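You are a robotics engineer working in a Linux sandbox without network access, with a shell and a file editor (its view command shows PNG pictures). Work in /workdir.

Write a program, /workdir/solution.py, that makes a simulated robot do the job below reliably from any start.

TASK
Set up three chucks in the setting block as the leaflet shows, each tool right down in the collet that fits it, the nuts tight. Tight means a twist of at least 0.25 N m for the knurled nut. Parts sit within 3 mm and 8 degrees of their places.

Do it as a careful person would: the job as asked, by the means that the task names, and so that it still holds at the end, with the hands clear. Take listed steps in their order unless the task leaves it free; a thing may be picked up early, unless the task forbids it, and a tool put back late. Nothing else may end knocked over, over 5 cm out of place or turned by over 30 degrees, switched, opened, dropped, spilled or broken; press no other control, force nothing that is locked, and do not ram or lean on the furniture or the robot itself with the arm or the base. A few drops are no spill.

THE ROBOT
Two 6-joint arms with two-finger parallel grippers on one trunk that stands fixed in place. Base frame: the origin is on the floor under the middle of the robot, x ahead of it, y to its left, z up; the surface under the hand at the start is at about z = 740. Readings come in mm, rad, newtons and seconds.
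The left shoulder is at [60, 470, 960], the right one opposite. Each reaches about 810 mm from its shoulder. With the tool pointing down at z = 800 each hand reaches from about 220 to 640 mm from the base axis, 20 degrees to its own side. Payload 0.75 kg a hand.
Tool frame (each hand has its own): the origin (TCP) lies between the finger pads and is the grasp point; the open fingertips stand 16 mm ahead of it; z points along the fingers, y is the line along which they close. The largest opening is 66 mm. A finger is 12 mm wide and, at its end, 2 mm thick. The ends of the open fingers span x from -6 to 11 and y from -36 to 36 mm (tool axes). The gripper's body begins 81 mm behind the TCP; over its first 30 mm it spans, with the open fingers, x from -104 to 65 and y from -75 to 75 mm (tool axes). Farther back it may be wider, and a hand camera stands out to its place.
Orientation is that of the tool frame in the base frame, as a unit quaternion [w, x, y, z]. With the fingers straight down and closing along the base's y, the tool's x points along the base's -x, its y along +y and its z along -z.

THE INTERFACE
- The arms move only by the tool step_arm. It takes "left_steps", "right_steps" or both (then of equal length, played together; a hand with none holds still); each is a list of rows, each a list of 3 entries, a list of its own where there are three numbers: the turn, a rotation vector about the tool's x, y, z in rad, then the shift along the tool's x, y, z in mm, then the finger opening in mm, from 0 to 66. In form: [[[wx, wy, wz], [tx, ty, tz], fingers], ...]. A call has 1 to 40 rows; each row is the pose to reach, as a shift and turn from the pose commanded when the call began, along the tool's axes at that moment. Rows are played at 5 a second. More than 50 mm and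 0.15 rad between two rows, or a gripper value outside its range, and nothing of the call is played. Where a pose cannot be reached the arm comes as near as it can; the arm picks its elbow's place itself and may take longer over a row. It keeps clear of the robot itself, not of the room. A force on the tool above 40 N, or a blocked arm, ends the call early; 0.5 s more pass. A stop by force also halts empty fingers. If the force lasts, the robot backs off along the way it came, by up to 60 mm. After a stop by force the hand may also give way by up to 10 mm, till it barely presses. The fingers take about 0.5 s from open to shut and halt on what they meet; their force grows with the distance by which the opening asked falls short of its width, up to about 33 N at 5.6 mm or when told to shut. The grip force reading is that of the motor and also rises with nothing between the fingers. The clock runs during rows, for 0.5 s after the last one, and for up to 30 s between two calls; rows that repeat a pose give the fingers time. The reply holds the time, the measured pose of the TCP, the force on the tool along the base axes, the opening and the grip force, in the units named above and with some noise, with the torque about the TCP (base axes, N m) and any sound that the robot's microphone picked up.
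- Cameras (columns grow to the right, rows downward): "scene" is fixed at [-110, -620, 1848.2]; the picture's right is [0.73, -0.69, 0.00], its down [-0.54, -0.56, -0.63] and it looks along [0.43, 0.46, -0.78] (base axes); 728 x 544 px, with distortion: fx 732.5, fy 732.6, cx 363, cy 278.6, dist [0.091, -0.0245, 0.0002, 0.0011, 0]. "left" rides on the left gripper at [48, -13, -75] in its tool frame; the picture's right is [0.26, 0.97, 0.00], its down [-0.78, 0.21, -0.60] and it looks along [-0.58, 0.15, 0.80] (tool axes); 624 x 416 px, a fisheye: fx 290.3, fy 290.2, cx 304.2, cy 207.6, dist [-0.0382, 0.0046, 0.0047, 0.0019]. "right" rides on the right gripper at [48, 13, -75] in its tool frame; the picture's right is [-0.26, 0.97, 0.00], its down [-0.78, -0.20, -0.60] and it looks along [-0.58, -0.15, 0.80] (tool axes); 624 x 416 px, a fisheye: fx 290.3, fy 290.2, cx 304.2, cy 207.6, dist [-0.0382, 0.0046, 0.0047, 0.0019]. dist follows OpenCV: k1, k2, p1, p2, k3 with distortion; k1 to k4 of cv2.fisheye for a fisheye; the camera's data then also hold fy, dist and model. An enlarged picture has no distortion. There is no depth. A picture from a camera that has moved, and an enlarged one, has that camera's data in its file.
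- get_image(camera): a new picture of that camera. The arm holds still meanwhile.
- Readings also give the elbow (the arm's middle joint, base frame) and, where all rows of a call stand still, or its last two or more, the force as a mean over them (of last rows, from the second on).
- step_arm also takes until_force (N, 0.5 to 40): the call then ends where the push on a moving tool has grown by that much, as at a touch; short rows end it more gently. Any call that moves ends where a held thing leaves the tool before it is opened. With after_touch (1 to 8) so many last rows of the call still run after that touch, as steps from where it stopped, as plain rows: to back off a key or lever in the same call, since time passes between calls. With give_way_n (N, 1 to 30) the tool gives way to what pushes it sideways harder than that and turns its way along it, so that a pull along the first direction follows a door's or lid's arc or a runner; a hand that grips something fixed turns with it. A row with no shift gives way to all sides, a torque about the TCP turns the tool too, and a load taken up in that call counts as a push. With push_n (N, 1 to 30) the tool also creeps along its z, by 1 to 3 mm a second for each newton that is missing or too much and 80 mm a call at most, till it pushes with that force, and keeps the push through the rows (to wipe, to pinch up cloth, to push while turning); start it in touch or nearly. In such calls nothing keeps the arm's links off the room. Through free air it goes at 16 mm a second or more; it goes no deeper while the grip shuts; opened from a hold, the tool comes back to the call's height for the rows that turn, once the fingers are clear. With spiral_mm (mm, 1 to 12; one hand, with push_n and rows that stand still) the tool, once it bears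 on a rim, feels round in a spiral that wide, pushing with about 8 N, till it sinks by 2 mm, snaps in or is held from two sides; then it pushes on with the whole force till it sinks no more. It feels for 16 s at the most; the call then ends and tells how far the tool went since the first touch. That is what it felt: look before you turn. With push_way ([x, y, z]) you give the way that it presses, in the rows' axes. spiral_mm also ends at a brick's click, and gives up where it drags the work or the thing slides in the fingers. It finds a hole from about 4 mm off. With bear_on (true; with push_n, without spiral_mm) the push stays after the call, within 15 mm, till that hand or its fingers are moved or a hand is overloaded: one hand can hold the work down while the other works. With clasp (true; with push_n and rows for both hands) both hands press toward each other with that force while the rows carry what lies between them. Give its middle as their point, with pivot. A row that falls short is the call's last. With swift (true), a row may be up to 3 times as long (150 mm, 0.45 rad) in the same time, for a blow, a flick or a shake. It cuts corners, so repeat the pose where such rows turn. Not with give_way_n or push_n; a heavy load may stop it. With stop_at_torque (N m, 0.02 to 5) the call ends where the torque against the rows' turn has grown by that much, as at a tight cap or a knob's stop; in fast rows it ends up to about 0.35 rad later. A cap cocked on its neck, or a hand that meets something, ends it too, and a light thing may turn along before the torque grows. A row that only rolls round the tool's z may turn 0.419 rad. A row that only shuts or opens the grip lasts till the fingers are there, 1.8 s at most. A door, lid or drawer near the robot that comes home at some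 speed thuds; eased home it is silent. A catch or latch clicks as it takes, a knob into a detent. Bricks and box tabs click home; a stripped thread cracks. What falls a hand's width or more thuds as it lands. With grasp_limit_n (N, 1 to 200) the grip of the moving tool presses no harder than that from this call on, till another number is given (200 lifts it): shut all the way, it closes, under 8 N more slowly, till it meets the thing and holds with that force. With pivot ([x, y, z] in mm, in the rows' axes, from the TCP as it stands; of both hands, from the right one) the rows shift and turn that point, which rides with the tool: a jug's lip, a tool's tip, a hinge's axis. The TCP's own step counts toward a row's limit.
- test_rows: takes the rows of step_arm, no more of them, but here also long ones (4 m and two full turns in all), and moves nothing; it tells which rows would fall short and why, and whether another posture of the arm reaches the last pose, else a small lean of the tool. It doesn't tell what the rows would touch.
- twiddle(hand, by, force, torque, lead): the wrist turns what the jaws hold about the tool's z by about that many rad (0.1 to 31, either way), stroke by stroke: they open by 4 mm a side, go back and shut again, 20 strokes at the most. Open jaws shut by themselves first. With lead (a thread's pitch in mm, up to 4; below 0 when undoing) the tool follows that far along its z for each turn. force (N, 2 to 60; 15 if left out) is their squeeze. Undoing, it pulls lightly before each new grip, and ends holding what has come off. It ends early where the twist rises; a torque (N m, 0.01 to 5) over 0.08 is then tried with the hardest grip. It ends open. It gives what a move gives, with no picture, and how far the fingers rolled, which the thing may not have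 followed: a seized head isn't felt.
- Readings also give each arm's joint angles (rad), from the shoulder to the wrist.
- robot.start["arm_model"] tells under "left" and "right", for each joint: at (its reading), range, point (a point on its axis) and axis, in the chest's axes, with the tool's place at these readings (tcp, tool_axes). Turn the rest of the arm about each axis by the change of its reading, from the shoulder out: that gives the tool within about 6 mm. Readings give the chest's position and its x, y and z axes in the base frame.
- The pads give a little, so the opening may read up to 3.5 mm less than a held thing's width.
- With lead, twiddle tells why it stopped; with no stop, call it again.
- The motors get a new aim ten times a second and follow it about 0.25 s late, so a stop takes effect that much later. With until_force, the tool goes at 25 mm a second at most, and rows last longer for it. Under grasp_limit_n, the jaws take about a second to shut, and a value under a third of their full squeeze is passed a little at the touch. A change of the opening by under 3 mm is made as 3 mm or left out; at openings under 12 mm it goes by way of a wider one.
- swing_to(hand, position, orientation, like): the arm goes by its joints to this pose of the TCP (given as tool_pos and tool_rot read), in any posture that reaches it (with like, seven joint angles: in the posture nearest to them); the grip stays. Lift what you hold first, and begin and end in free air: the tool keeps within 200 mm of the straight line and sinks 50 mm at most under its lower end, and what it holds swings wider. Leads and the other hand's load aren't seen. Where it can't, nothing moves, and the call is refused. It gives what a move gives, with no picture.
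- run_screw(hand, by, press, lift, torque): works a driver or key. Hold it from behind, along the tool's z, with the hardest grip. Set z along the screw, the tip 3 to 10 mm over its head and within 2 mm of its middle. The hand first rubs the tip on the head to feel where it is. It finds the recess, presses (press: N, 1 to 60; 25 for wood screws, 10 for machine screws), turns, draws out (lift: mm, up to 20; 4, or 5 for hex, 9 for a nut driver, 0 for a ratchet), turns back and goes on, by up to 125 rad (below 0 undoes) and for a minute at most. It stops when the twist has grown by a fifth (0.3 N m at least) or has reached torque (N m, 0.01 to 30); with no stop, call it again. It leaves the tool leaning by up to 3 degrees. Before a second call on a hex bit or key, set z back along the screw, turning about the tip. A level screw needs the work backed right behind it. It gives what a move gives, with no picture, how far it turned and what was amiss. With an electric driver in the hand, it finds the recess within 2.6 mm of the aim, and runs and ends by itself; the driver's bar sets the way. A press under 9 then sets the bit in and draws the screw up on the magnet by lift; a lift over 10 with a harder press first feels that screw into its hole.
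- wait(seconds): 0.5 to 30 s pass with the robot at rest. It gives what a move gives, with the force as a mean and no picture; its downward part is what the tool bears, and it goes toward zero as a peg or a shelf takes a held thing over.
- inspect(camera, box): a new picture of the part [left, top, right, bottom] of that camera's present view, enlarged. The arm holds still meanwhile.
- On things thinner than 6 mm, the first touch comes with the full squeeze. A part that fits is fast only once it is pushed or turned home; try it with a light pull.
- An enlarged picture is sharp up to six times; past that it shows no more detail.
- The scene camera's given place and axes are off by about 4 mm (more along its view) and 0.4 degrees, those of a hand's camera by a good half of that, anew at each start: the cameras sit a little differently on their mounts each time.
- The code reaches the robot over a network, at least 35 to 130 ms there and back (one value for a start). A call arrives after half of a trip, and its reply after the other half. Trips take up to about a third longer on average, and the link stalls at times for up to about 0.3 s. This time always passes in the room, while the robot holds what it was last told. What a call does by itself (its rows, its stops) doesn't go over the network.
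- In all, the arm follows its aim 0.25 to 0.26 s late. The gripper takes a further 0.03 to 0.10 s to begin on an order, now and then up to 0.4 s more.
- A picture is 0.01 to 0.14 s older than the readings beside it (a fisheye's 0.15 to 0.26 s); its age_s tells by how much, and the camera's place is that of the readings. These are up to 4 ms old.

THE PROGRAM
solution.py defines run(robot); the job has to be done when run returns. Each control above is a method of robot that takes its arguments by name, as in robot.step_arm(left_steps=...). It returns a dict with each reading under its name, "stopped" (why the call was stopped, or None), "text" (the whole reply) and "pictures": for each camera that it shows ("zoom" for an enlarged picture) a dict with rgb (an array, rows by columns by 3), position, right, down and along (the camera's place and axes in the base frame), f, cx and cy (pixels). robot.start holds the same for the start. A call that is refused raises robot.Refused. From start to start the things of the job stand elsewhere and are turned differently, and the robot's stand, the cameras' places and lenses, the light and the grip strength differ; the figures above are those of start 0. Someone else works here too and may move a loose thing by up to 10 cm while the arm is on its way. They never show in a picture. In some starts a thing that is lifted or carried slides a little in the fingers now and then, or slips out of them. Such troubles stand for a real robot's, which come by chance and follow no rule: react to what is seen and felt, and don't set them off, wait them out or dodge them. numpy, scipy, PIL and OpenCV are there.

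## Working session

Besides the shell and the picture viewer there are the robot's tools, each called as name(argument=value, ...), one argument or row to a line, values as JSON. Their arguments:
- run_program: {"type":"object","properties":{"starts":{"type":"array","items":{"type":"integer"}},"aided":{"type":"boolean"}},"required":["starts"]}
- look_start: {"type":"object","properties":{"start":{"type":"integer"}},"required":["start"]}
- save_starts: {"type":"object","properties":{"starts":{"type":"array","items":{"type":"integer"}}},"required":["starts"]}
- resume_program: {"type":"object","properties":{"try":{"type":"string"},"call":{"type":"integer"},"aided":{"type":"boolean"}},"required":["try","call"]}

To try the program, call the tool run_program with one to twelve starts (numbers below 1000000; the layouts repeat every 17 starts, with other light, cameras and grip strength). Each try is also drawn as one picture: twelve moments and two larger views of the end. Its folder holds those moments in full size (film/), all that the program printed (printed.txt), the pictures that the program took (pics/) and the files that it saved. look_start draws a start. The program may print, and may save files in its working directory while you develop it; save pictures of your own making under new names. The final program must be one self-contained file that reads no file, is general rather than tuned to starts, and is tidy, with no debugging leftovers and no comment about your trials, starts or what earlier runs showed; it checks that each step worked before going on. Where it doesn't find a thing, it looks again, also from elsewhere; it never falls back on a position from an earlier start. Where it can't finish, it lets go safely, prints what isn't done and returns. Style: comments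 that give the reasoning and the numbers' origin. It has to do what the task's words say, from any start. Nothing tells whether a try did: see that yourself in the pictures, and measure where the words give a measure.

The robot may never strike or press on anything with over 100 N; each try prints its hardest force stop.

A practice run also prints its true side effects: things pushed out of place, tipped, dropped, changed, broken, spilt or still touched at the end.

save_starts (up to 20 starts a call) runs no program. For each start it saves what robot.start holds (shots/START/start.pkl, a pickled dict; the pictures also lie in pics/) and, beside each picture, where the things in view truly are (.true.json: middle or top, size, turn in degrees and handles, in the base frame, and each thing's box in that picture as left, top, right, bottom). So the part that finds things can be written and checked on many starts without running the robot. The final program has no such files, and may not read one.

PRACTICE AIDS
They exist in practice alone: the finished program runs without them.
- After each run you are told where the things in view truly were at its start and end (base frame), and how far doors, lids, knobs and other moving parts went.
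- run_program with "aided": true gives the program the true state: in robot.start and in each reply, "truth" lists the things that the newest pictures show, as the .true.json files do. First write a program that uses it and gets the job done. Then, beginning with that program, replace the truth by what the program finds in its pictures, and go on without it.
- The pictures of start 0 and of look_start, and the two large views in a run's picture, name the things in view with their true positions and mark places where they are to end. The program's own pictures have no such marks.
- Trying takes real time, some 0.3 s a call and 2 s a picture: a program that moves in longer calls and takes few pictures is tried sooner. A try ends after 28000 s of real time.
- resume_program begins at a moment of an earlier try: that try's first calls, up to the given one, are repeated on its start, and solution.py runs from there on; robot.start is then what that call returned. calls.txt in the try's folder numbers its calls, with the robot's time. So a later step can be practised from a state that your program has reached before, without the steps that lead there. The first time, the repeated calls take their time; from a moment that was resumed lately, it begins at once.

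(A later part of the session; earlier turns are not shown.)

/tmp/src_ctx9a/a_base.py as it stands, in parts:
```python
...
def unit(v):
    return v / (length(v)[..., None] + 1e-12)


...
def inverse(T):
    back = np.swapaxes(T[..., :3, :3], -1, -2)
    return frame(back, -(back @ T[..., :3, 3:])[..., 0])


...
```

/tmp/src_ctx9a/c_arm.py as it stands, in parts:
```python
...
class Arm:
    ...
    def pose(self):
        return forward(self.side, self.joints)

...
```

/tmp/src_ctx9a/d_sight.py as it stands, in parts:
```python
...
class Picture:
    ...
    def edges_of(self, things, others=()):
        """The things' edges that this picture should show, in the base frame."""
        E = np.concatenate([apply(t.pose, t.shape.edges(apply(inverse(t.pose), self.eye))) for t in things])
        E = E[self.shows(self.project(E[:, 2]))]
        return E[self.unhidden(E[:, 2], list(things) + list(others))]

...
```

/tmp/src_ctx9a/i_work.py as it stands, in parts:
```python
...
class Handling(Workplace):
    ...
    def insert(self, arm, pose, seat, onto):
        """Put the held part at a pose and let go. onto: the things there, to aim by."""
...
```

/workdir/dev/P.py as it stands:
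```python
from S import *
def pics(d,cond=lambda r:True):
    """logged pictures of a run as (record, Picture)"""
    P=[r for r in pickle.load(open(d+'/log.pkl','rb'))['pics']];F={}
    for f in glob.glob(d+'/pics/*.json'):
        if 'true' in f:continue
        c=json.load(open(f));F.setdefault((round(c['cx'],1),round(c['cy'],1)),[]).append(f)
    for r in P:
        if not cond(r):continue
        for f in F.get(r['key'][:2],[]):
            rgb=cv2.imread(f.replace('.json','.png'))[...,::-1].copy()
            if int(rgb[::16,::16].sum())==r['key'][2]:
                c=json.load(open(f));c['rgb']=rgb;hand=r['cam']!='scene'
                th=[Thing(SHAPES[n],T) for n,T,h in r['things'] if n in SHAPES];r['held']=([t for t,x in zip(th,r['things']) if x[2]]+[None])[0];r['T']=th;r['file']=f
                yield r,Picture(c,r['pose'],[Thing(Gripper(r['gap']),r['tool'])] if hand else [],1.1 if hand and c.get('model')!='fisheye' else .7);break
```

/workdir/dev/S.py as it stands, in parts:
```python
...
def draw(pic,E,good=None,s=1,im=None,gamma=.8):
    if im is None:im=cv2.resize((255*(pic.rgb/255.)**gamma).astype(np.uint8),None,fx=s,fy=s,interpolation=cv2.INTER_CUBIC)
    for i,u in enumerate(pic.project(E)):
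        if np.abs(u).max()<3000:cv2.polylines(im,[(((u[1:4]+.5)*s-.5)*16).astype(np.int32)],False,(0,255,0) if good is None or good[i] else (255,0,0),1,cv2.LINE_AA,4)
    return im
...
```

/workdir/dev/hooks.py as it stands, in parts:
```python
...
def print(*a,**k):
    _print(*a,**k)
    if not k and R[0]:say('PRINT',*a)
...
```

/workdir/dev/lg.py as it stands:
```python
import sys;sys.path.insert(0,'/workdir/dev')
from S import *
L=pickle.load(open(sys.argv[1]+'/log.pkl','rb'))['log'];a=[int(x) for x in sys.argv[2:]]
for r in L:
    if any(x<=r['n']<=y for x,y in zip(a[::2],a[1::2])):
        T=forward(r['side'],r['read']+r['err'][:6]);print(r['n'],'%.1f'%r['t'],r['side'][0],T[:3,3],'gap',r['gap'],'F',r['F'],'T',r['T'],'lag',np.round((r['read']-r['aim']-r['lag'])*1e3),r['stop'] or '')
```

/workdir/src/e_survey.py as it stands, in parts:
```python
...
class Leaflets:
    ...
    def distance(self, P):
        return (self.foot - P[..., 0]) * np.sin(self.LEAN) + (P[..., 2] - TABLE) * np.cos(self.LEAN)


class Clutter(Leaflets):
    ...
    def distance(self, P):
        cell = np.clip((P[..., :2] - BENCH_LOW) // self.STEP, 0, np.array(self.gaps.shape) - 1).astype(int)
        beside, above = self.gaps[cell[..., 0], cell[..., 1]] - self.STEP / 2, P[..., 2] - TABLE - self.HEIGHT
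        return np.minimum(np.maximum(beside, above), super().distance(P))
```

View /tmp/m.png

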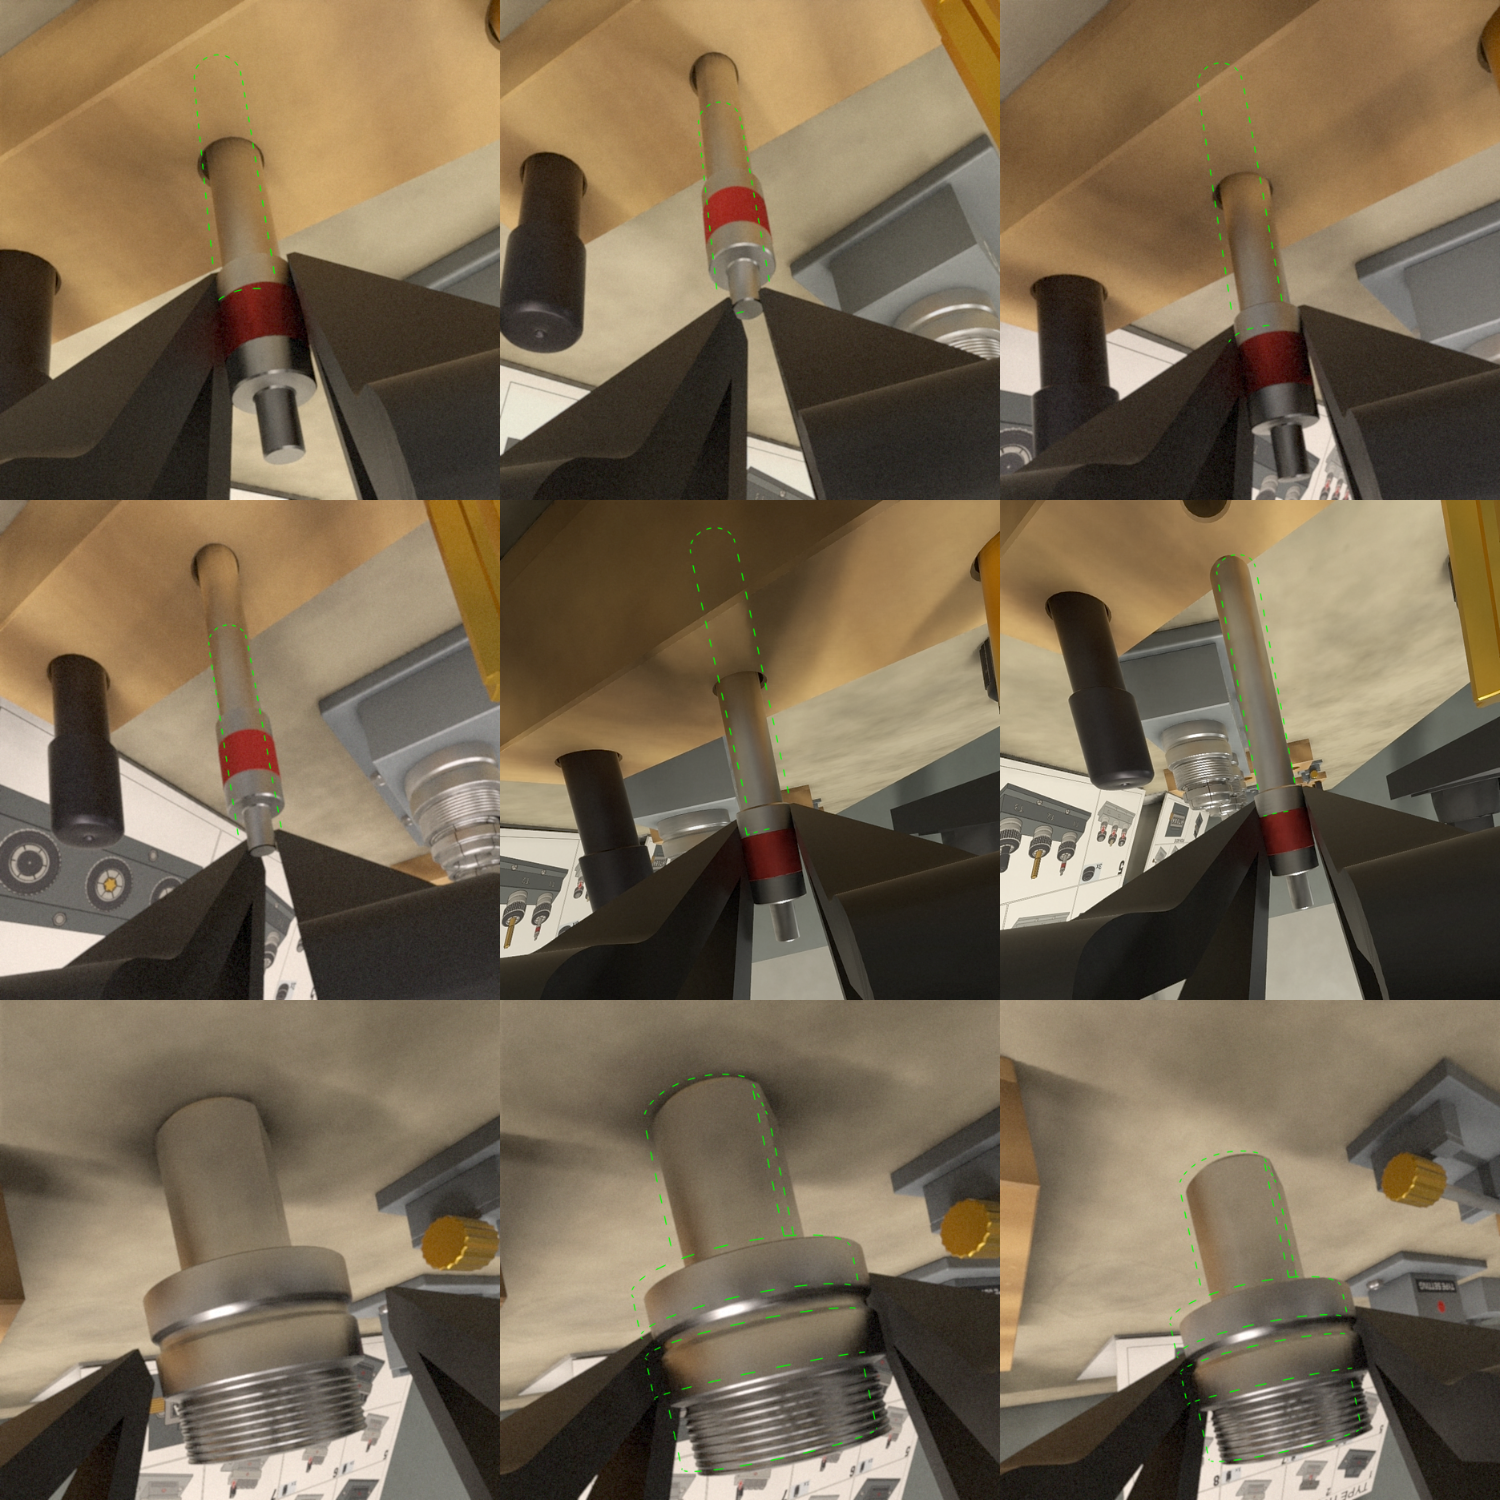

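```bash
cd /workdir; for s in 50 56 54; do echo == $s; grep -n -B12 -A10 "PRINT.*\(nut\)" runs/039_start$s/out.txt | cut -c1-200; done; grep -n -B45 "PRINT.*does not go" runs/039_start56/out.txt | cut -c1-160 | grep -v lower
```

```text
== 50
494-[773 1282] stroke 55 False [ 2.8  -1.65 -0.05] 22.2 [0.01, 0.01, 0.29]
495-[777 1290] stroke 25 False [ 1.29 -1.16  0.19] 22.9 [0.1, 0.0, 0.42]
496-[781 1298] stroke 25 False [ 1.41 -1.17  0.19] 23.3 [0.09, -0.01, 0.39]
497-[783 1301] turns 3.433155522618429
498-[785 1303] align [0.39 0.89 0.2  0.02 0.   0.06] 72 114
499-[785 1303] SEATED knurled nut [ 0.28 -0.42  0.03  0.04  0.17 -0.  ] 32 39
500-[786 1303] grasp knurled nut [ 495.46 -248.39  752.  ] right cost 0.3 tilt 20
501-[790 1310] locate knurled nut [-0.97  0.13 -0.78] 43 47
502-[792 1312] locate knurled nut [ 0.04 -0.04  0.56] 36 46
503-[793 1314] gap 49.5 23.2
504-[794 1314] in hand knurled nut True [ 0.   0.1 -0.   0.  -0.   0. ] 11/48 [ 0.4  3.   0.2 -0.  -0.1  0. ] 35/44 [ 0.4  3.   0.2 -0.  -0.1  0. ] 35/44
505-[795 1316] !! stopped in row 5 (right hand): the held thing left the tool; the commanded pose is now the measured one None
506:[795 1316] PRINT T3: the knurled nut slipped out of the fingers
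507-[799 1321] align [ 0.41 -0.25 -0.33 -0.01 -0.01 -0.12] 125 201
508-[799 1321] SEATED test bar [-0.3   0.14  1.66 -0.22  0.41  0.  ] 18 19
509-[806 1334] close knurled nut [ 486.02 -244.78  751.83] 0 37 43
510-[806 1334] bores []
511-[806 1334] survey [('knurled ', 486.0, -245.0)]
512-[806 1334] grasp knurled nut [ 486.02 -244.78  752.  ] right cost 0.3 tilt 20
513-[808 1339] locate knurled nut [ 0.04 -1.29 -0.34] 44 46
514-[810 1341] locate knurled nut [ 0.06 -0.47  0.37] 41 47
515-[811 1342] gap 48.8 22.6
516-[812 1342] in hand knurled nut True [ 1.1  0.4  0.2  0.  -0.  -0. ] 36/45 [ 1.1  0.3  0.2 -0.  -0.1 -0. ] 38/45 [ 1.1  0.3  0.2 -0.  -0.1 -0. ] 38/45
== 56
524-[723 1118] turns 3.298621872700261
525-[725 1120] align [ 0.12  0.07 -0.12 -0.03 -0.01  0.03] 62 94
526-[725 1120] SEATED knurled nut [-0.11  0.01 -0.31 -0.08 -0.01  0.  ] 28 37
527-[726 1120] grasp knurled nut [ 296.23 -420.01  752.  ] right cost 0.3 tilt 15
528-[729 1128] locate knurled nut [-1.37  0.37 -0.66] 41 45
529-[731 1130] locate knurled nut [-0.26 -0.16  0.39] 38 47
530-[732 1131]   reach [-1.67 -0.26 -1.74]
531-[733 1133] gap 49.0 32.0
532-[734 1133] in hand knurled nut True [-0.4 -0.  -0.  -0.   0.   0. ] 11/43 [-1.5 -2.3 -0.1  0.  -0.  -0. ] 39/45 [-1.5 -2.3 -0.1  0.  -0.  -0. ] 39/45
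533-[736 1134] in hand knurled nut False [ 0.2 -0.  -0.1  0.  -0.  -0. ] 42/45 [ 0.2 -0.  -0.1  0.  -0.  -0. ] 42/45 [ 0.2 -0.  -0.1  0.  -0.  -0. ] 42/45
534-[736 1134] turn cost 0.02848418858693714
535-[737 1136] !! stopped in row 5 (right hand): the held thing left the tool; the commanded pose is now the measured one None
536:[737 1136] PRINT T3: the knurled nut slipped out of the fingers
537-[748 1150] close knurled nut [ 328.46 -406.58  752.21] 0 43 44
538-[748 1150] bores []
539-[748 1150] survey [('knurled ', 328.0, -407.0)]
540-[748 1150] grasp knurled nut [ 328.46 -406.58  752.  ] right cost 0.3 tilt 15
541-[750 1155] locate knurled nut [ 0.45  0.01 -0.58] 40 45
542-[752 1157] locate knurled nut [ 0.37 -0.26 -0.32] 44 46
543-[753 1159] gap 49.3 32.4
544-[754 1159] in hand knurled nut True [-0.7 -0.4 -0.2 -0.1  0.1  0. ] 39/44 [-1.2 -0.6  0.1  0.1  0.1  0. ] 41/45 [-1.2 -0.6  0.1  0.1  0.1  0. ] 41/45
545-[756 1160] in hand knurled nut False [ 0.2  0.  -0.  -0.  -0.2 -0. ] 40/45 [ 0.2 -0.  -0.1 -0.1 -0.1 -0. ] 41/45 [ 0.2 -0.  -0.1 -0.1 -0.1 -0. ] 41/45
546-[756 1160] turn cost 0.027105349060941367
== 54
476-[734 1225]   lower [-0.11  1.28 21.38 -0.16  0.    0.27] 0.0 [-0.5, 0.3, 0.1]
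477-[735 1226]   lower [ 0.46  1.69 20.18  0.01 -0.    0.11] 0 [0.9, 1.2, -1.3]
478-[736 1227]   lower [-0.22  1.31 18.76  0.04  0.16 -0.08] 0 [2.3, 1.6, -1.6]
479-[737 1228]   lower [-0.1   1.21 18.86 -0.    0.11  0.03] 0 [3.9, 3.8, -2.1]
480-[738 1229]   lower [-0.13  1.09 18.95  0.    0.1   0.02] 0.0 [2.6, 2.2, -1.8]
481-[739 1230]   lower [-0.14  1.07 19.18  0.01  0.09  0.02] 0.0 [0.9, 2.6, -3.0]
482-[740 1231]   lower [ 0.12  1.25 19.48  0.05  0.04  0.02] 0.0 [1.6, 0.5, -2.2]
483-[741 1232]   lower [ 0.12  1.25 19.57  0.06  0.04  0.02] 0.0 [3.6, 3.6, -1.7]
484-[742 1233]   lower [ 0.13  1.16 19.67  0.05  0.04  0.02] 0.0 [3.9, 3.0, -2.8]
485-[743 1234]   lower [-0.05  0.96 19.77  0.01  0.09  0.02] 0.0 [0.2, 1.9, -2.8]
486-[744 1235]   lower [ 0.05  0.96 19.97  0.02  0.08  0.01] 0.0 [0.0, 2.1, -3.1]
487-[746 1237] in hand knurled nut False [ 0.2  0.   0.3  0.  -0.2  0. ] 7/33 [-3.1  0.1 -3.7  0.   3.9  0. ] 11/33 [-3.1  0.1 -3.7  0.   3.9  0. ] 11/33
488:[746 1237] PRINT T3: the knurled nut is not seen in the fingers
489-[751 1246] in hand knurled nut False [-0.2 -0.  -0.2 -0.   0.1 -0. ] 5/42 [-2.5 -0.1 -3.7 -0.   3.7 -0. ] 14/45 [-2.5 -0.1 -3.7 -0.   3.7 -0. ] 14/45
490-[752 1247]   lower [-2.42 -1.53 21.29 -0.35  0.24  0.13] 0.0 [1.1, 0.9, 0.4]
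491-[753 1248]   lower [-0.13 -1.05 18.08 -0.39  0.05 -0.08] 0 [-1.8, -0.7, 0.1]
492-[754 1249]   lower [ 0.04 -1.24 14.77 -0.44  0.2  -0.3 ] 0 [-1.7, -0.4, -0.2]
493-[755 1250]   lower [ 0.55 -0.82 12.15 -0.4   0.04 -0.27] 0 [-1.9, -1.6, -0.2]
494-[756 1251]   lower [ 0.23 -1.07  9.34 -0.41  0.1  -0.31] 0 [-2.7, 0.0, 0.6]
495-[757 1252]   lower [ 0.35 -0.64  6.4  -0.37  0.1  -0.26] 0 [-1.1, -1.3, 0.5]
496-[758 1253]   lower [ 0.06 -0.69  2.21 -0.4   0.18 -0.14] 0 [-1.7, -0.5, 0.3]
497-[759 1254]   lower [-1.12 -0.88 -2.24 -0.27  0.25  0.09] 0 [-0.3, -0.4, -0.2]
498-[765 1264] align [-0.12  0.18  0.3  -0.    0.02  0.08] 177 233
146-[198 281] in hand chuck body False [-0.2 -0.  -0.1  0.   0.4  0.3] 85/95 [-0.2 -0.  -0.1  0.   0.4  0.3] 85/95 [-0.2 -0.  -0.1  0.   0.4  0.3] 85/95
147-[198 281] align [-0.55 -0.26  0.03  0.   -0.    0.  ] 15 27
157-[208 291] in hand chuck body False [-0.   0.   0.   0.   0.   0.3] 85/95 [-0.   0.   0.   0.   0.   0.3] 85/95 [-0.   0.   0.   0.   0.   0.3] 85/95
158-[208 291] align [-0.59 -0.27  0.01 -0.   -0.    0.03] 19 29
171-[221 304] in hand chuck body False [-0.   0.   0.1 -0.  -0.   0. ] 47/95 [ 6.2  0.4  0.7  0.5 -8.6  0.2] 97/109 [ 6.2  0.4  0.7  0.5 -8.6  0.2] 97/109
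172-[221 304] align [-0.53 -0.27  0.02  0.   -0.    0.04] 17 31
183:[230 314] PRINT T3: the chuck body does not go in
```

```bash
cd /workdir; sed -n '118,200p' runs/039_start56/out.txt | cut -c1-150; python3 dev/lg.py runs/039_start54 733 745 | cut -c1-190
```

```text
[172 256]   lower [ 0.36 -0.58 29.42  0.11  0.14 -0.36] 3.0 [-4.7, -0.5, 11.3]
[173 257]   lower [ 0.48 -0.64 29.33  0.06  0.03 -0.36] 4.5 [-1.7, -1.3, 15.7]
[174 258]   lower [ 0.61 -0.64 29.31  0.03 -0.08 -0.27] 6.0 [-2.2, -2.9, 17.4]
[176 259] in hand chuck body False [-0.  -0.  -0.  -0.   0.1  0.3] 84/96 [-0.  -0.1  0.2 -0.1 -0.1  0.4] 85/95 [-0.  -0.1  0.2 -0.1 -0.1  0.4] 85/95
[176 259] yaw 0 0.337 0.208
[176 259] align [-0.21 -0.3  -0.06  0.   -0.    0.01] 14 29
[176 259]   lower [ 0.33  0.99 40.18 -0.08 -0.11  0.8 ] 0.0 [1.7, 0.5, -6.0]
[177 261]   lower [ 0.86  0.95 36.79  0.1  -0.06  0.12] 0 [0.0, 1.0, -2.5]
[178 262]   lower [ 0.47 -0.29 34.85  0.04 -0.06 -0.03] 0 [0.8, -0.9, -2.0]
[179 263]   lower [ 0.22 -0.36 31.12 -0.02  0.11 -0.06] 0 [-0.8, -0.6, -1.3]
[180 264]   lower [ 0.57 -0.31 29.74  0.03  0.02 -0.03] 0 [-1.8, -0.8, 3.0]
[181 265]   lower [ 0.66 -0.25 29.63  0.08  0.02 -0.11] 0 [-2.2, -1.5, 6.9]
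[182 266]   lower [ 0.62  0.05 29.63  0.23  0.05 -0.18] 1.5 [-4.0, -2.4, 7.8]
[183 267]   lower [ 0.68 -0.03 29.63  0.11 -0.   -0.03] 3.0 [-3.2, -1.5, 11.2]
[184 268]   lower [ 0.75  0.09 29.53  0.13 -0.06 -0.05] 4.5 [-2.0, -1.7, 14.7]
[185 269]   lower [ 0.7   0.09 29.49  0.17 -0.13  0.01] 6.0 [-2.9, -2.0, 17.8]
[187 270] in hand chuck body False [-0.4 -0.  -0.  -0.   0.6  0.4] 88/96 [-0.4 -0.   0.1 -0.   0.5  0.4] 88/96 [-0.4 -0.  -0.  -0.   0.6  0.4] 88/96
[187 270] align [-0.35 -0.42 -0.07  0.   -0.    0.02] 13 27
[187 270]   lower [-0.43 -0.1  41.96 -0.49 -0.05  0.33] 0.0 [-0.2, -0.1, -5.9]
[188 272]   lower [ 0.94 -0.24 38.87  0.14 -0.28  0.09] 0 [0.2, 1.9, -1.0]
[189 273]   lower [ 0.17 -0.54 35.36  0.04  0.03 -0.16] 0 [-0.3, -0.6, -2.3]
[190 274]   lower [-0.28  0.37 32.16 -0.04  0.12 -0.03] 0 [0.0, 0.4, -1.8]
[191 275]   lower [ 0.47 -0.   29.86 -0.14 -0.12  0.04] 0 [1.2, -2.3, 1.4]
[192 276]   lower [ 0.57 -0.1  29.76 -0.13 -0.14  0.07] 0 [-2.0, -2.8, 5.3]
[193 277]   lower [ 0.64 -0.09 29.66  0.02 -0.13 -0.02] 1.5 [-4.6, -3.3, 10.2]
[194 278]   lower [ 0.67 -0.01 29.67  0.11 -0.14  0.01] 3.0 [-4.4, -3.4, 12.8]
[195 279]   lower [ 0.68  0.05 29.66  0.15 -0.15 -0.02] 4.5 [-4.1, -2.5, 14.8]
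[196 280]   lower [ 0.75  0.13 29.57  0.21 -0.13 -0.05] 6.0 [-4.8, -4.1, 17.2]
[198 281] in hand chuck body False [-0.2 -0.  -0.1  0.   0.4  0.3] 85/95 [-0.2 -0.  -0.1  0.   0.4  0.3] 85/95 [-0.2 -0.  -0.1  0.   0.4  0.3] 85/95
[198 281] align [-0.55 -0.26  0.03  0.   -0.    0.  ] 15 27
[198 281]   lower [-0.43  0.94 39.25 -0.11 -0.21  0.57] 0.0 [-0.4, 0.1, -5.8]
[199 282]   lower [ 1.56  0.76 36.22  0.   -0.09 -0.38] 0 [-3.3, -1.2, -2.9]
[200 284]   lower [-2.07  0.33 31.42  0.12  0.32 -0.01] 0 [-1.0, -0.1, -1.5]
[201 285]   lower [ 0.85 -0.11 29.38  0.17 -0.   -0.04] 0 [-5.3, -2.4, 0.2]
[202 286]   lower [ 1.01 -0.17 29.29  0.25 -0.08 -0.22] 0 [-0.5, -2.9, 9.6]
[203 287]   lower [ 0.86 -0.17 29.31  0.25 -0.03 -0.2 ] 1.5 [-2.9, -2.6, 7.2]
[204 288]   lower [ 0.92 -0.22 29.28  0.27 -0.15 -0.26] 3.0 [-1.9, -1.0, 8.7]
[205 289]   lower [ 0.98 -0.18 29.3   0.18 -0.14 -0.11] 4.5 [-0.3, -1.0, 10.8]
[206 290]   lower [ 1.04 -0.29 29.3   0.08 -0.05  0.05] 6.0 [-3.6, -0.9, 16.2]
[208 291] in hand chuck body False [-0.   0.   0.   0.   0.   0.3] 85/95 [-0.   0.   0.   0.   0.   0.3] 85/95 [-0.   0.   0.   0.   0.   0.3] 85/95
[208 291] align [-0.59 -0.27  0.01 -0.   -0.    0.03] 19 29
[208 291]   lower [ 0.24  0.78 41.1   0.12 -0.12 -0.06] 0.0 [0.2, 0.0, -6.2]
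[209 293]   lower [ 1.56  0.56 39.06  0.04 -0.31  0.23] 0 [-2.3, -1.4, -2.9]
[210 294]   lower [-0.16  1.45 36.06 -0.1  -0.1   0.41] 0 [0.0, 0.6, -1.4]
[211 295]   lower [-1.56  2.06 32.75  0.21  0.31  0.09] 0 [-0.1, -0.3, -1.1]
[212 296]   lower [-1.49  1.77 31.5   0.24  0.22  0.35] 0 [-0.3, -0.1, 2.9]
[213 297]   lower [-1.22  1.86 31.41  0.24  0.34 -0.26] 0 [-2.1, -1.1, 6.6]
[214 298]   lower [-0.87  1.88 31.4   0.24  0.12  0.1 ] 1.5 [-1.2, 0.1, 8.9]
[215 299]   lower [-0.57  0.57 30.89  0.16 -0.02  0.3 ] 3.0 [-1.8, -1.5, 10.4]
[216 300]   lower [-0.15 -1.82 30.15 -0.13  0.03  0.08] 4.5 [-2.9, -2.1, 12.5]
[217 301]   lower [ 1.26 -2.11 29.67  0.08 -0.23 -0.18] 2 [-1.6, -3.2, 9.2]
[218 302]   lower [ 1.32 -2.13 29.58  0.08 -0.25 -0.19] 3.5 [-2.9, -4.9, 13.7]
[219 303]   lower [ 1.37 -2.58 29.47  0.03 -0.22 -0.18] 5.0 [-2.2, -3.6, 13.7]
[221 304] in hand chuck body False [-0.   0.   0.1 -0.  -0.   0. ] 47/95 [ 6.2  0.4  0.7  0.5 -8.6  0.2] 97/109 [ 6.2  0.4  0.7  0.5 -8.6  0.2] 97/109
[221 304] align [-0.53 -0.27  0.02  0.   -0.    0.04] 17 31
[221 304]   lower [ 0.16  7.24 41.9   8.53  0.91  0.12] 0.0 [1.2, 0.2, -5.5]
[222 306]   lower [-0.58  0.73 37.81  0.2   0.18  0.04] 0 [-4.3, -1.3, -3.0]
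[223 307]   lower [-0.63 -0.3  34.15 -0.26  0.08  0.14] 0 [0.8, 0.1, -1.2]
[224 308]   lower [-0.88  0.09 31.64  0.02  0.01 -0.28] 0 [0.9, 0.1, 4.1]
[225 309]   lower [ 0.26  0.27 29.83  0.05 -0.03 -0.31] 0 [-3.8, -1.4, -2.3]
[226 310]   lower [ 0.95  0.11 30.02  0.07 -0.2  -0.25] 0 [-0.3, -1.4, 4.9]
[227 311]   lower [ 0.71 -0.22 29.63  0.14 -0.22  0.03] 1.5 [-0.5, -1.0, 5.6]
[228 312]   lower [ 0.63 -0.29 29.63  0.17 -0.16 -0.12] 3.0 [-2.3, -1.1, 8.7]
[229 313]   lower [ 0.73 -0.36 29.51  0.09 -0.06 -0.43] 4.5 [-2.9, -1.0, 11.5]
[230 314]   lower [ 0.73 -0.36 29.51  0.09 -0.06 -0.43] 6.0 [-2.9, -2.0, 15.5]
[230 314] PRINT T3: the chuck body does not go in
[234 319] in hand chuck body False [-0.1  0.  -0.   0.   0.1  0.1] 100/109 [-0.1  0.  -0.   0.   0.1  0.1] 100/109 [-0.1  0.  -0.   0.   0.1  0.1] 100
[235 322]   lower [-0.88  0.18 23.15 -0.23  0.2   0.08] 0.0 [0.0, 0.0, -1.4]
[236 323]   lower [-1.24  0.01 18.62 -0.32  0.39 -0.13] 0 [-0.3, 0.6, -1.6]
[237 324]   lower [-0.69  0.3  14.33 -0.11  0.03  0.14] 0 [-0.2, 0.6, -1.7]
[238 325]   lower [-0.64 -0.03 10.   -0.03  0.06  0.09] 0 [0.4, 1.0, -0.8]
[239 326]   lower [-0.83  0.15  5.7  -0.02  0.14  0.12] 0 [0.3, -0.5, -2.0]
[240 327]   lower [-0.3   0.31  4.29  0.1   0.03  0.05] 0 [-0.3, -0.7, 5.1]
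[241 328]   lower [-0.44  0.58  4.17  0.16  0.06  0.01] 0 [-1.7, -0.1, 6.9]
[242 329]   lower [ 0.25  1.25  4.28  0.32 -0.07  0.08] 1.5 [-2.6, -0.9, 10.2]
[246 333] grasp chuck body [ 397.26 -194.3   772.58] right cost 0.4 tilt 20
[248 335] locate chuck body [-1.53  1.15 -0.36] 103 114
[248 335] yaw 3 0.125 0.079
[250 337] locate chuck body [0.06 0.15 0.41] 90 103
[250 337] yaw 0 0.173 0.118
[251 339]   reach [-0.46  1.16  1.07]
[252 340] gap 41.4 31.6
[253 340] in hand chuck body True [-0.4  0.2  0.2  0.2 -0.  -0.1] 36/94 [-2.2  0.1 -0.6 -0.2  0.2  0.1] 90/98 [-2.2  0.1 -0.6 -0.2  0.2  0.1] 90/98
733 1225.0 r [535.77 -33.95 850.96] gap 48.9 F [-0.5  0.3  0.1] T [-0.02  0.05 -0.03] lag [  2.   2. -12.  -3.   8.   2.] 
735 1226.4 r [535.46 -34.13 848.66] gap 48.9 F [ 0.9  1.2 -1.3] T [-0.09  0.    0.04] lag [  1.   3. -13.   0.   9.  -0.] 
736 1227.4 r [534.84 -34.52 847.25] gap 48.9 F [ 2.3  1.6 -1.6] T [ 0.01 -0.01 -0.01] lag [ 1.  2. -9.  1.  9.  3.] 
737 1228.4 r [534.94 -34.6  847.35] gap 48.9 F [ 3.9  3.8 -2.1] T [-0.06  0.05  0.01] lag [  1.  -1. -11.   1.  12.   1.] 
738 1229.4 r [534.91 -34.72 847.44] gap 48.9 F [ 2.6  2.2 -1.8] T [-0.01  0.06 -0.02] lag [ 1. -1. -9.  1. 12.  1.] 
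739 1230.4 r [534.89 -34.74 847.67] gap 48.9 F [ 0.9  2.6 -3. ] T [ 0.02  0.   -0.02] lag [ 1. -1. -9.  1. 11.  1.] 
740 1231.3 r [535.13 -34.58 847.96] gap 48.9 F [ 1.6  0.5 -2.2] T [-0.01 -0.05 -0.01] lag [  1.  -1. -10.   1.  11.   1.] 
741 1232.3 r [535.13 -34.58 848.06] gap 48.9 F [ 3.6  3.6 -1.7] T [-0.02  0.04 -0.03] lag [  1.  -1. -10.   1.  10.   1.] 
742 1233.3 r [535.15 -34.67 848.15] gap 48.9 F [ 3.9  3.  -2.8] T [-0.03 -0.03 -0.03] lag [ 1. -1. -9.  1. 10.  1.] 
743 1234.4 r [534.98 -34.85 848.26] gap 48.9 F [ 0.2  1.9 -2.8] T [ 0.07 -0.03  0.  ] lag [ 1. -1. -9.  1. 11.  1.] 
744 1235.3 r [535.07 -34.85 848.45] gap 48.9 F [ 0.   2.1 -3.1] T [ 0.05 -0.01 -0.01] lag [ 1. -1. -9.  1. 11.  1.] 
745 1236.9 r [527.47 -42.79 859.12] gap 48.9 F [ 7.1  5.2 -2.9] T [ 0.03 -0.01  0.04] lag [ -2.   4. -14.  -2.   8.   1.] 
```

```bash
cd /workdir; cat > /tmp/v.py <<'EOF'
import sys;sys.path.insert(0,'/workdir/dev')
from P import *
ims=[]
for d,ns in (('039_start56',(396,)),('039_start54',(267,348)),('039_start50',(343,794,105))):
    for r,p in pics('/workdir/runs/'+d,lambda r:r['n'] in ns):
        im=(255*(p.rgb/255.)**.5).astype(np.uint8)
        h,w=im.shape[:2];u=np.stack(np.meshgrid(np.arange(0,w,3),np.arange(0,h,3)),-1).reshape(-1,2)
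        ray=unit(np.c_[(u-p.centre)/p.focal,np.ones(len(u))]@p.pose[:3,:3].T)
        G=p.hidden_by[0];hit=np.zeros(len(u),bool)
        for t in np.arange(15,120,1.0):hit|=G.distance(p.eye+t*ray)<-0.45
        m=cv2.resize(np.uint8(hit.reshape(len(range(0,h,3)),-1)),(w,h),interpolation=cv2.INTER_NEAREST)
        cs,_=cv2.findContours(m,cv2.RETR_LIST,cv2.CHAIN_APPROX_NONE);cv2.drawContours(im,cs,-1,(255,0,255),1)
        if r['held']:im=draw(p,p.edges_of([r['held']]),im=im)
        ims.append(cv2.resize(im,(600,600)))
im=np.vstack([np.hstack(ims[i:i+3]) for i in (0,3)]);cv2.imwrite('/tmp/m.png',im[...,::-1])
EOF
python3 /tmp/v.py
python3 - <<'EOF'
import re,glob,collections
for d in sorted(glob.glob('/workdir/runs/039*')):
    out=[];n=0;name=None;last=''
    for l in open(d+'/out.txt'):
        if 'grasp' in l:
            if name:out.append('%s%d'%(name,n))
            name=l.split('grasp ')[1].split(' [')[0].split()[-1][:3];n=0
        if 'lower' in l and 'lower' not in last:n+=1
        last=l
    out.append('%s%d'%(name,n));print(d[-2:],' '.join(o for o in out if not o.endswith('0')))
EOF
```

```text
49 bod1 bod1 bod1 col1 col1 col1 fin1 rea1 bar1 nut1 nut1 nut1
50 bod1 bod1 bod1 bod1 bod1 col1 col1 col1 fin1 fin2 rea1 bar1 nut1 nut1 nut1
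51 bod1 bod1 bod1 bod1 col1 col1 col1 fin1 rea1 bar1 nut1 nut1 nut1
52 bod1 bod1 bod1 bod1 bod1 col1 col1 col1 fin1 rea4
53 bod1 bod1 bod1 bod1 col1 col1 col1 fin1 rea3 rea1 bar1 nut1 nut1 nut1
54 bod1 bod1 bod1 col1 col1 col1 fin1 fin1 rea1 rea1 bar1 nut1 nut1 nut2 nut1
55 bod1 bod1 bod1 col1 col1 col1 fin1 rea1 bar1 nut1 nut1 nut1
56 bod1 bod1 bod9 bod1 col1 col1 col1 fin1 fin1 rea1 bar1 nut1 nut1 nut1
```

View /tmp/m.png

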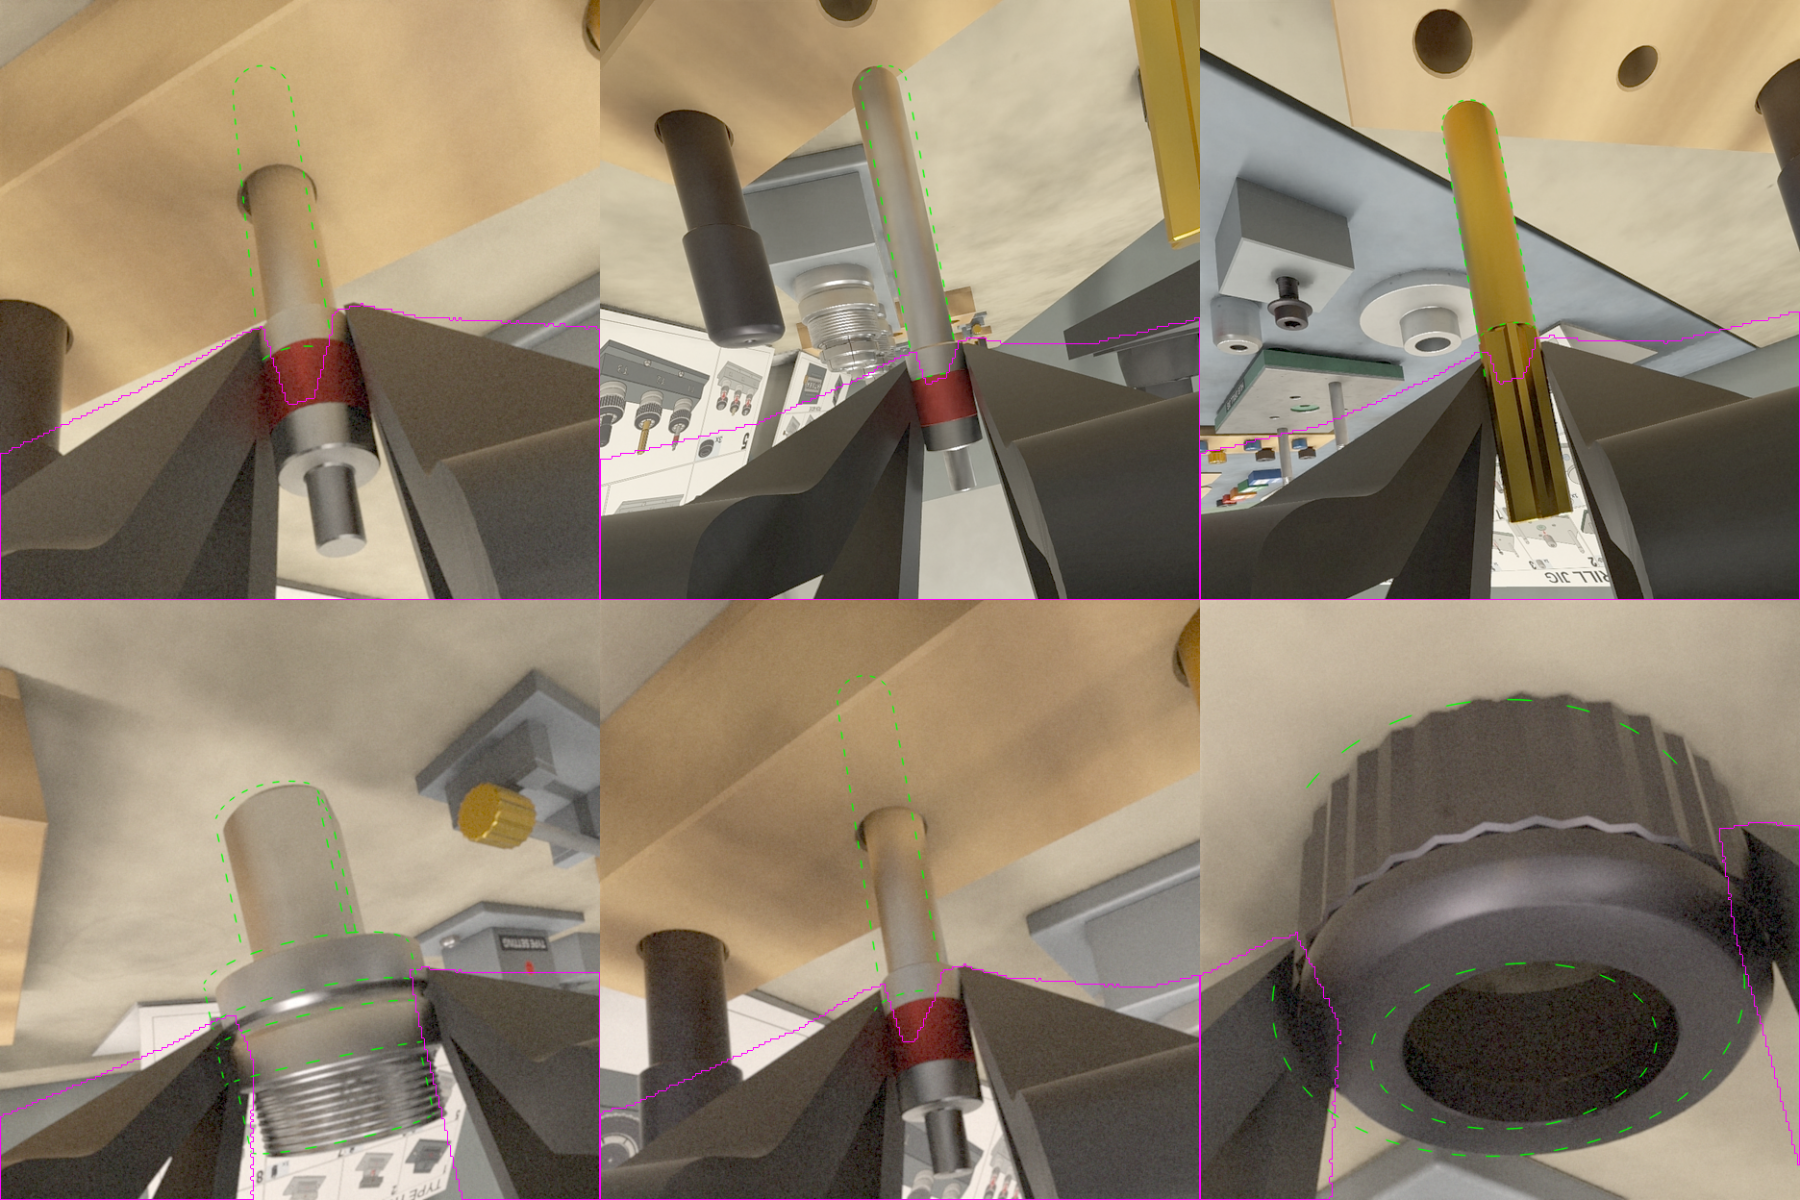

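```bash
cd /workdir; cat > /tmp/v.py <<'EOF'
import sys;sys.path.insert(0,'/workdir/dev')
from P import *
for d,n,L,Rr,w in (('039_start56',396,[(262,335),(268,400),(277,480),(278,595)],[(348,312),(372,390),(405,480),(448,595)],13),
   ('039_start54',267,[(908-600,368),(918-600,420),(917-600,500),(916-600,595)],[(963-600,345),(985-600,420),(1008-600,500),(1038-600,595)],13),
   ('039_start54',348,[(1483-1200,370),(1490-1200,420),(1490-1200,500),(1488-1200,595)],[(1540-1200,342),(1560-1200,420),(1582-1200,500),(1613-1200,595)],13.5),
   ('039_start50',105,[(235,1025-600),(250,1090-600),(252,1195-600)],[(425,970-600),(440,1050-600),(470,1130-600)],42)):
    for r,p in pics('/workdir/runs/'+d,lambda r:r['n']==n):
        C=inverse(r['tool'])@p.pose;print(d,n,r['cam'],r['gap'],C[:3,3])
        for pts,s in ((L,-1),(Rr,1)):
            u=np.array(pts)*p.size/600;ray=np.c_[(u-p.centre)/p.focal,np.ones(len(u))]@C[:3,:3].T
            t=(s*w/2-C[1,3])/ray[:,1];print(s,(C[:3,3]+t[:,None]*ray).round(1).tolist())
            for x in (8,):
                t=(x-C[0,3])/ray[:,0];print('   x=8',(C[:3,3]+t[:,None]*ray).round(1).tolist())
EOF
python3 /tmp/v.py
```

```text
039_start56 396 right 11.5 [ 50.11  11.97 -75.34]
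-1 [[5.7, -6.5, 22.4], [0.9, -6.5, 11.4], [-4.8, -6.5, 0.3], [-7.3, -6.5, -18.0]]
   x=8 [[8.0, -5.5, 17.3], [8.0, -3.8, -1.0], [8.0, -2.2, -17.3], [8.0, -1.6, -33.3]]
1 [[4.9, 6.5, 24.8], [-18.3, 6.5, 40.3], [-101.0, 6.5, 117.6], [1847.5, 6.5, -1727.3]]
   x=8 [[8.0, 6.9, 17.9], [8.0, 8.6, -4.1], [8.0, 10.4, -21.6], [8.0, 12.1, -36.6]]
039_start54 267 right 11.7 [ 46.39  12.68 -71.64]
-1 [[8.6, -6.5, 9.8], [-0.5, -6.5, 1.9], [-4.0, -6.5, -19.4], [-7.0, -6.5, -36.9]]
   x=8 [[8.0, -6.8, 11.1], [8.0, -3.0, -11.4], [8.0, -1.9, -31.8], [8.0, -1.1, -46.6]]
1 [[9.1, 6.5, 13.6], [-19.5, 6.5, 23.9], [-70.7, 6.5, 40.1], [-331.9, 6.5, 154.4]]
   x=8 [[8.0, 6.3, 16.2], [8.0, 9.1, -16.0], [8.0, 10.7, -35.0], [8.0, 12.1, -48.7]]
039_start54 348 right 12.7 [ 46.39  12.68 -71.64]
-1 [[7.6, -6.8, 10.4], [0.4, -6.8, 0.8], [-3.7, -6.8, -19.1], [-6.4, -6.8, -36.6]]
   x=8 [[8.0, -6.6, 9.6], [8.0, -3.6, -11.1], [8.0, -2.2, -31.4], [8.0, -1.5, -46.1]]
1 [[8.5, 6.8, 15.8], [-14.1, 6.8, 16.2], [-52.6, 6.8, 23.8], [-253.7, 6.8, 111.0]]
   x=8 [[8.0, 6.7, 16.9], [8.0, 8.9, -15.8], [8.0, 10.4, -34.6], [8.0, 11.9, -48.3]]
039_start50 105 right 41.2 [ 51.51  15.19 -78.54]
-1 [[6.0, -21.0, 17.9], [-7.0, -21.0, 9.6], [-17.4, -21.0, -13.3]]
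   x=8 [[8.0, -19.4, 13.7], [8.0, -11.7, -13.0], [8.0, -7.7, -37.3]]
1 [[20.8, 21.0, -10.4], [8.8, 21.0, -14.5], [11.5, 21.0, -36.6]]
   x=8 [[8.0, 23.4, 18.0], [8.0, 21.1, -13.4], [8.0, 21.5, -32.9]]
```

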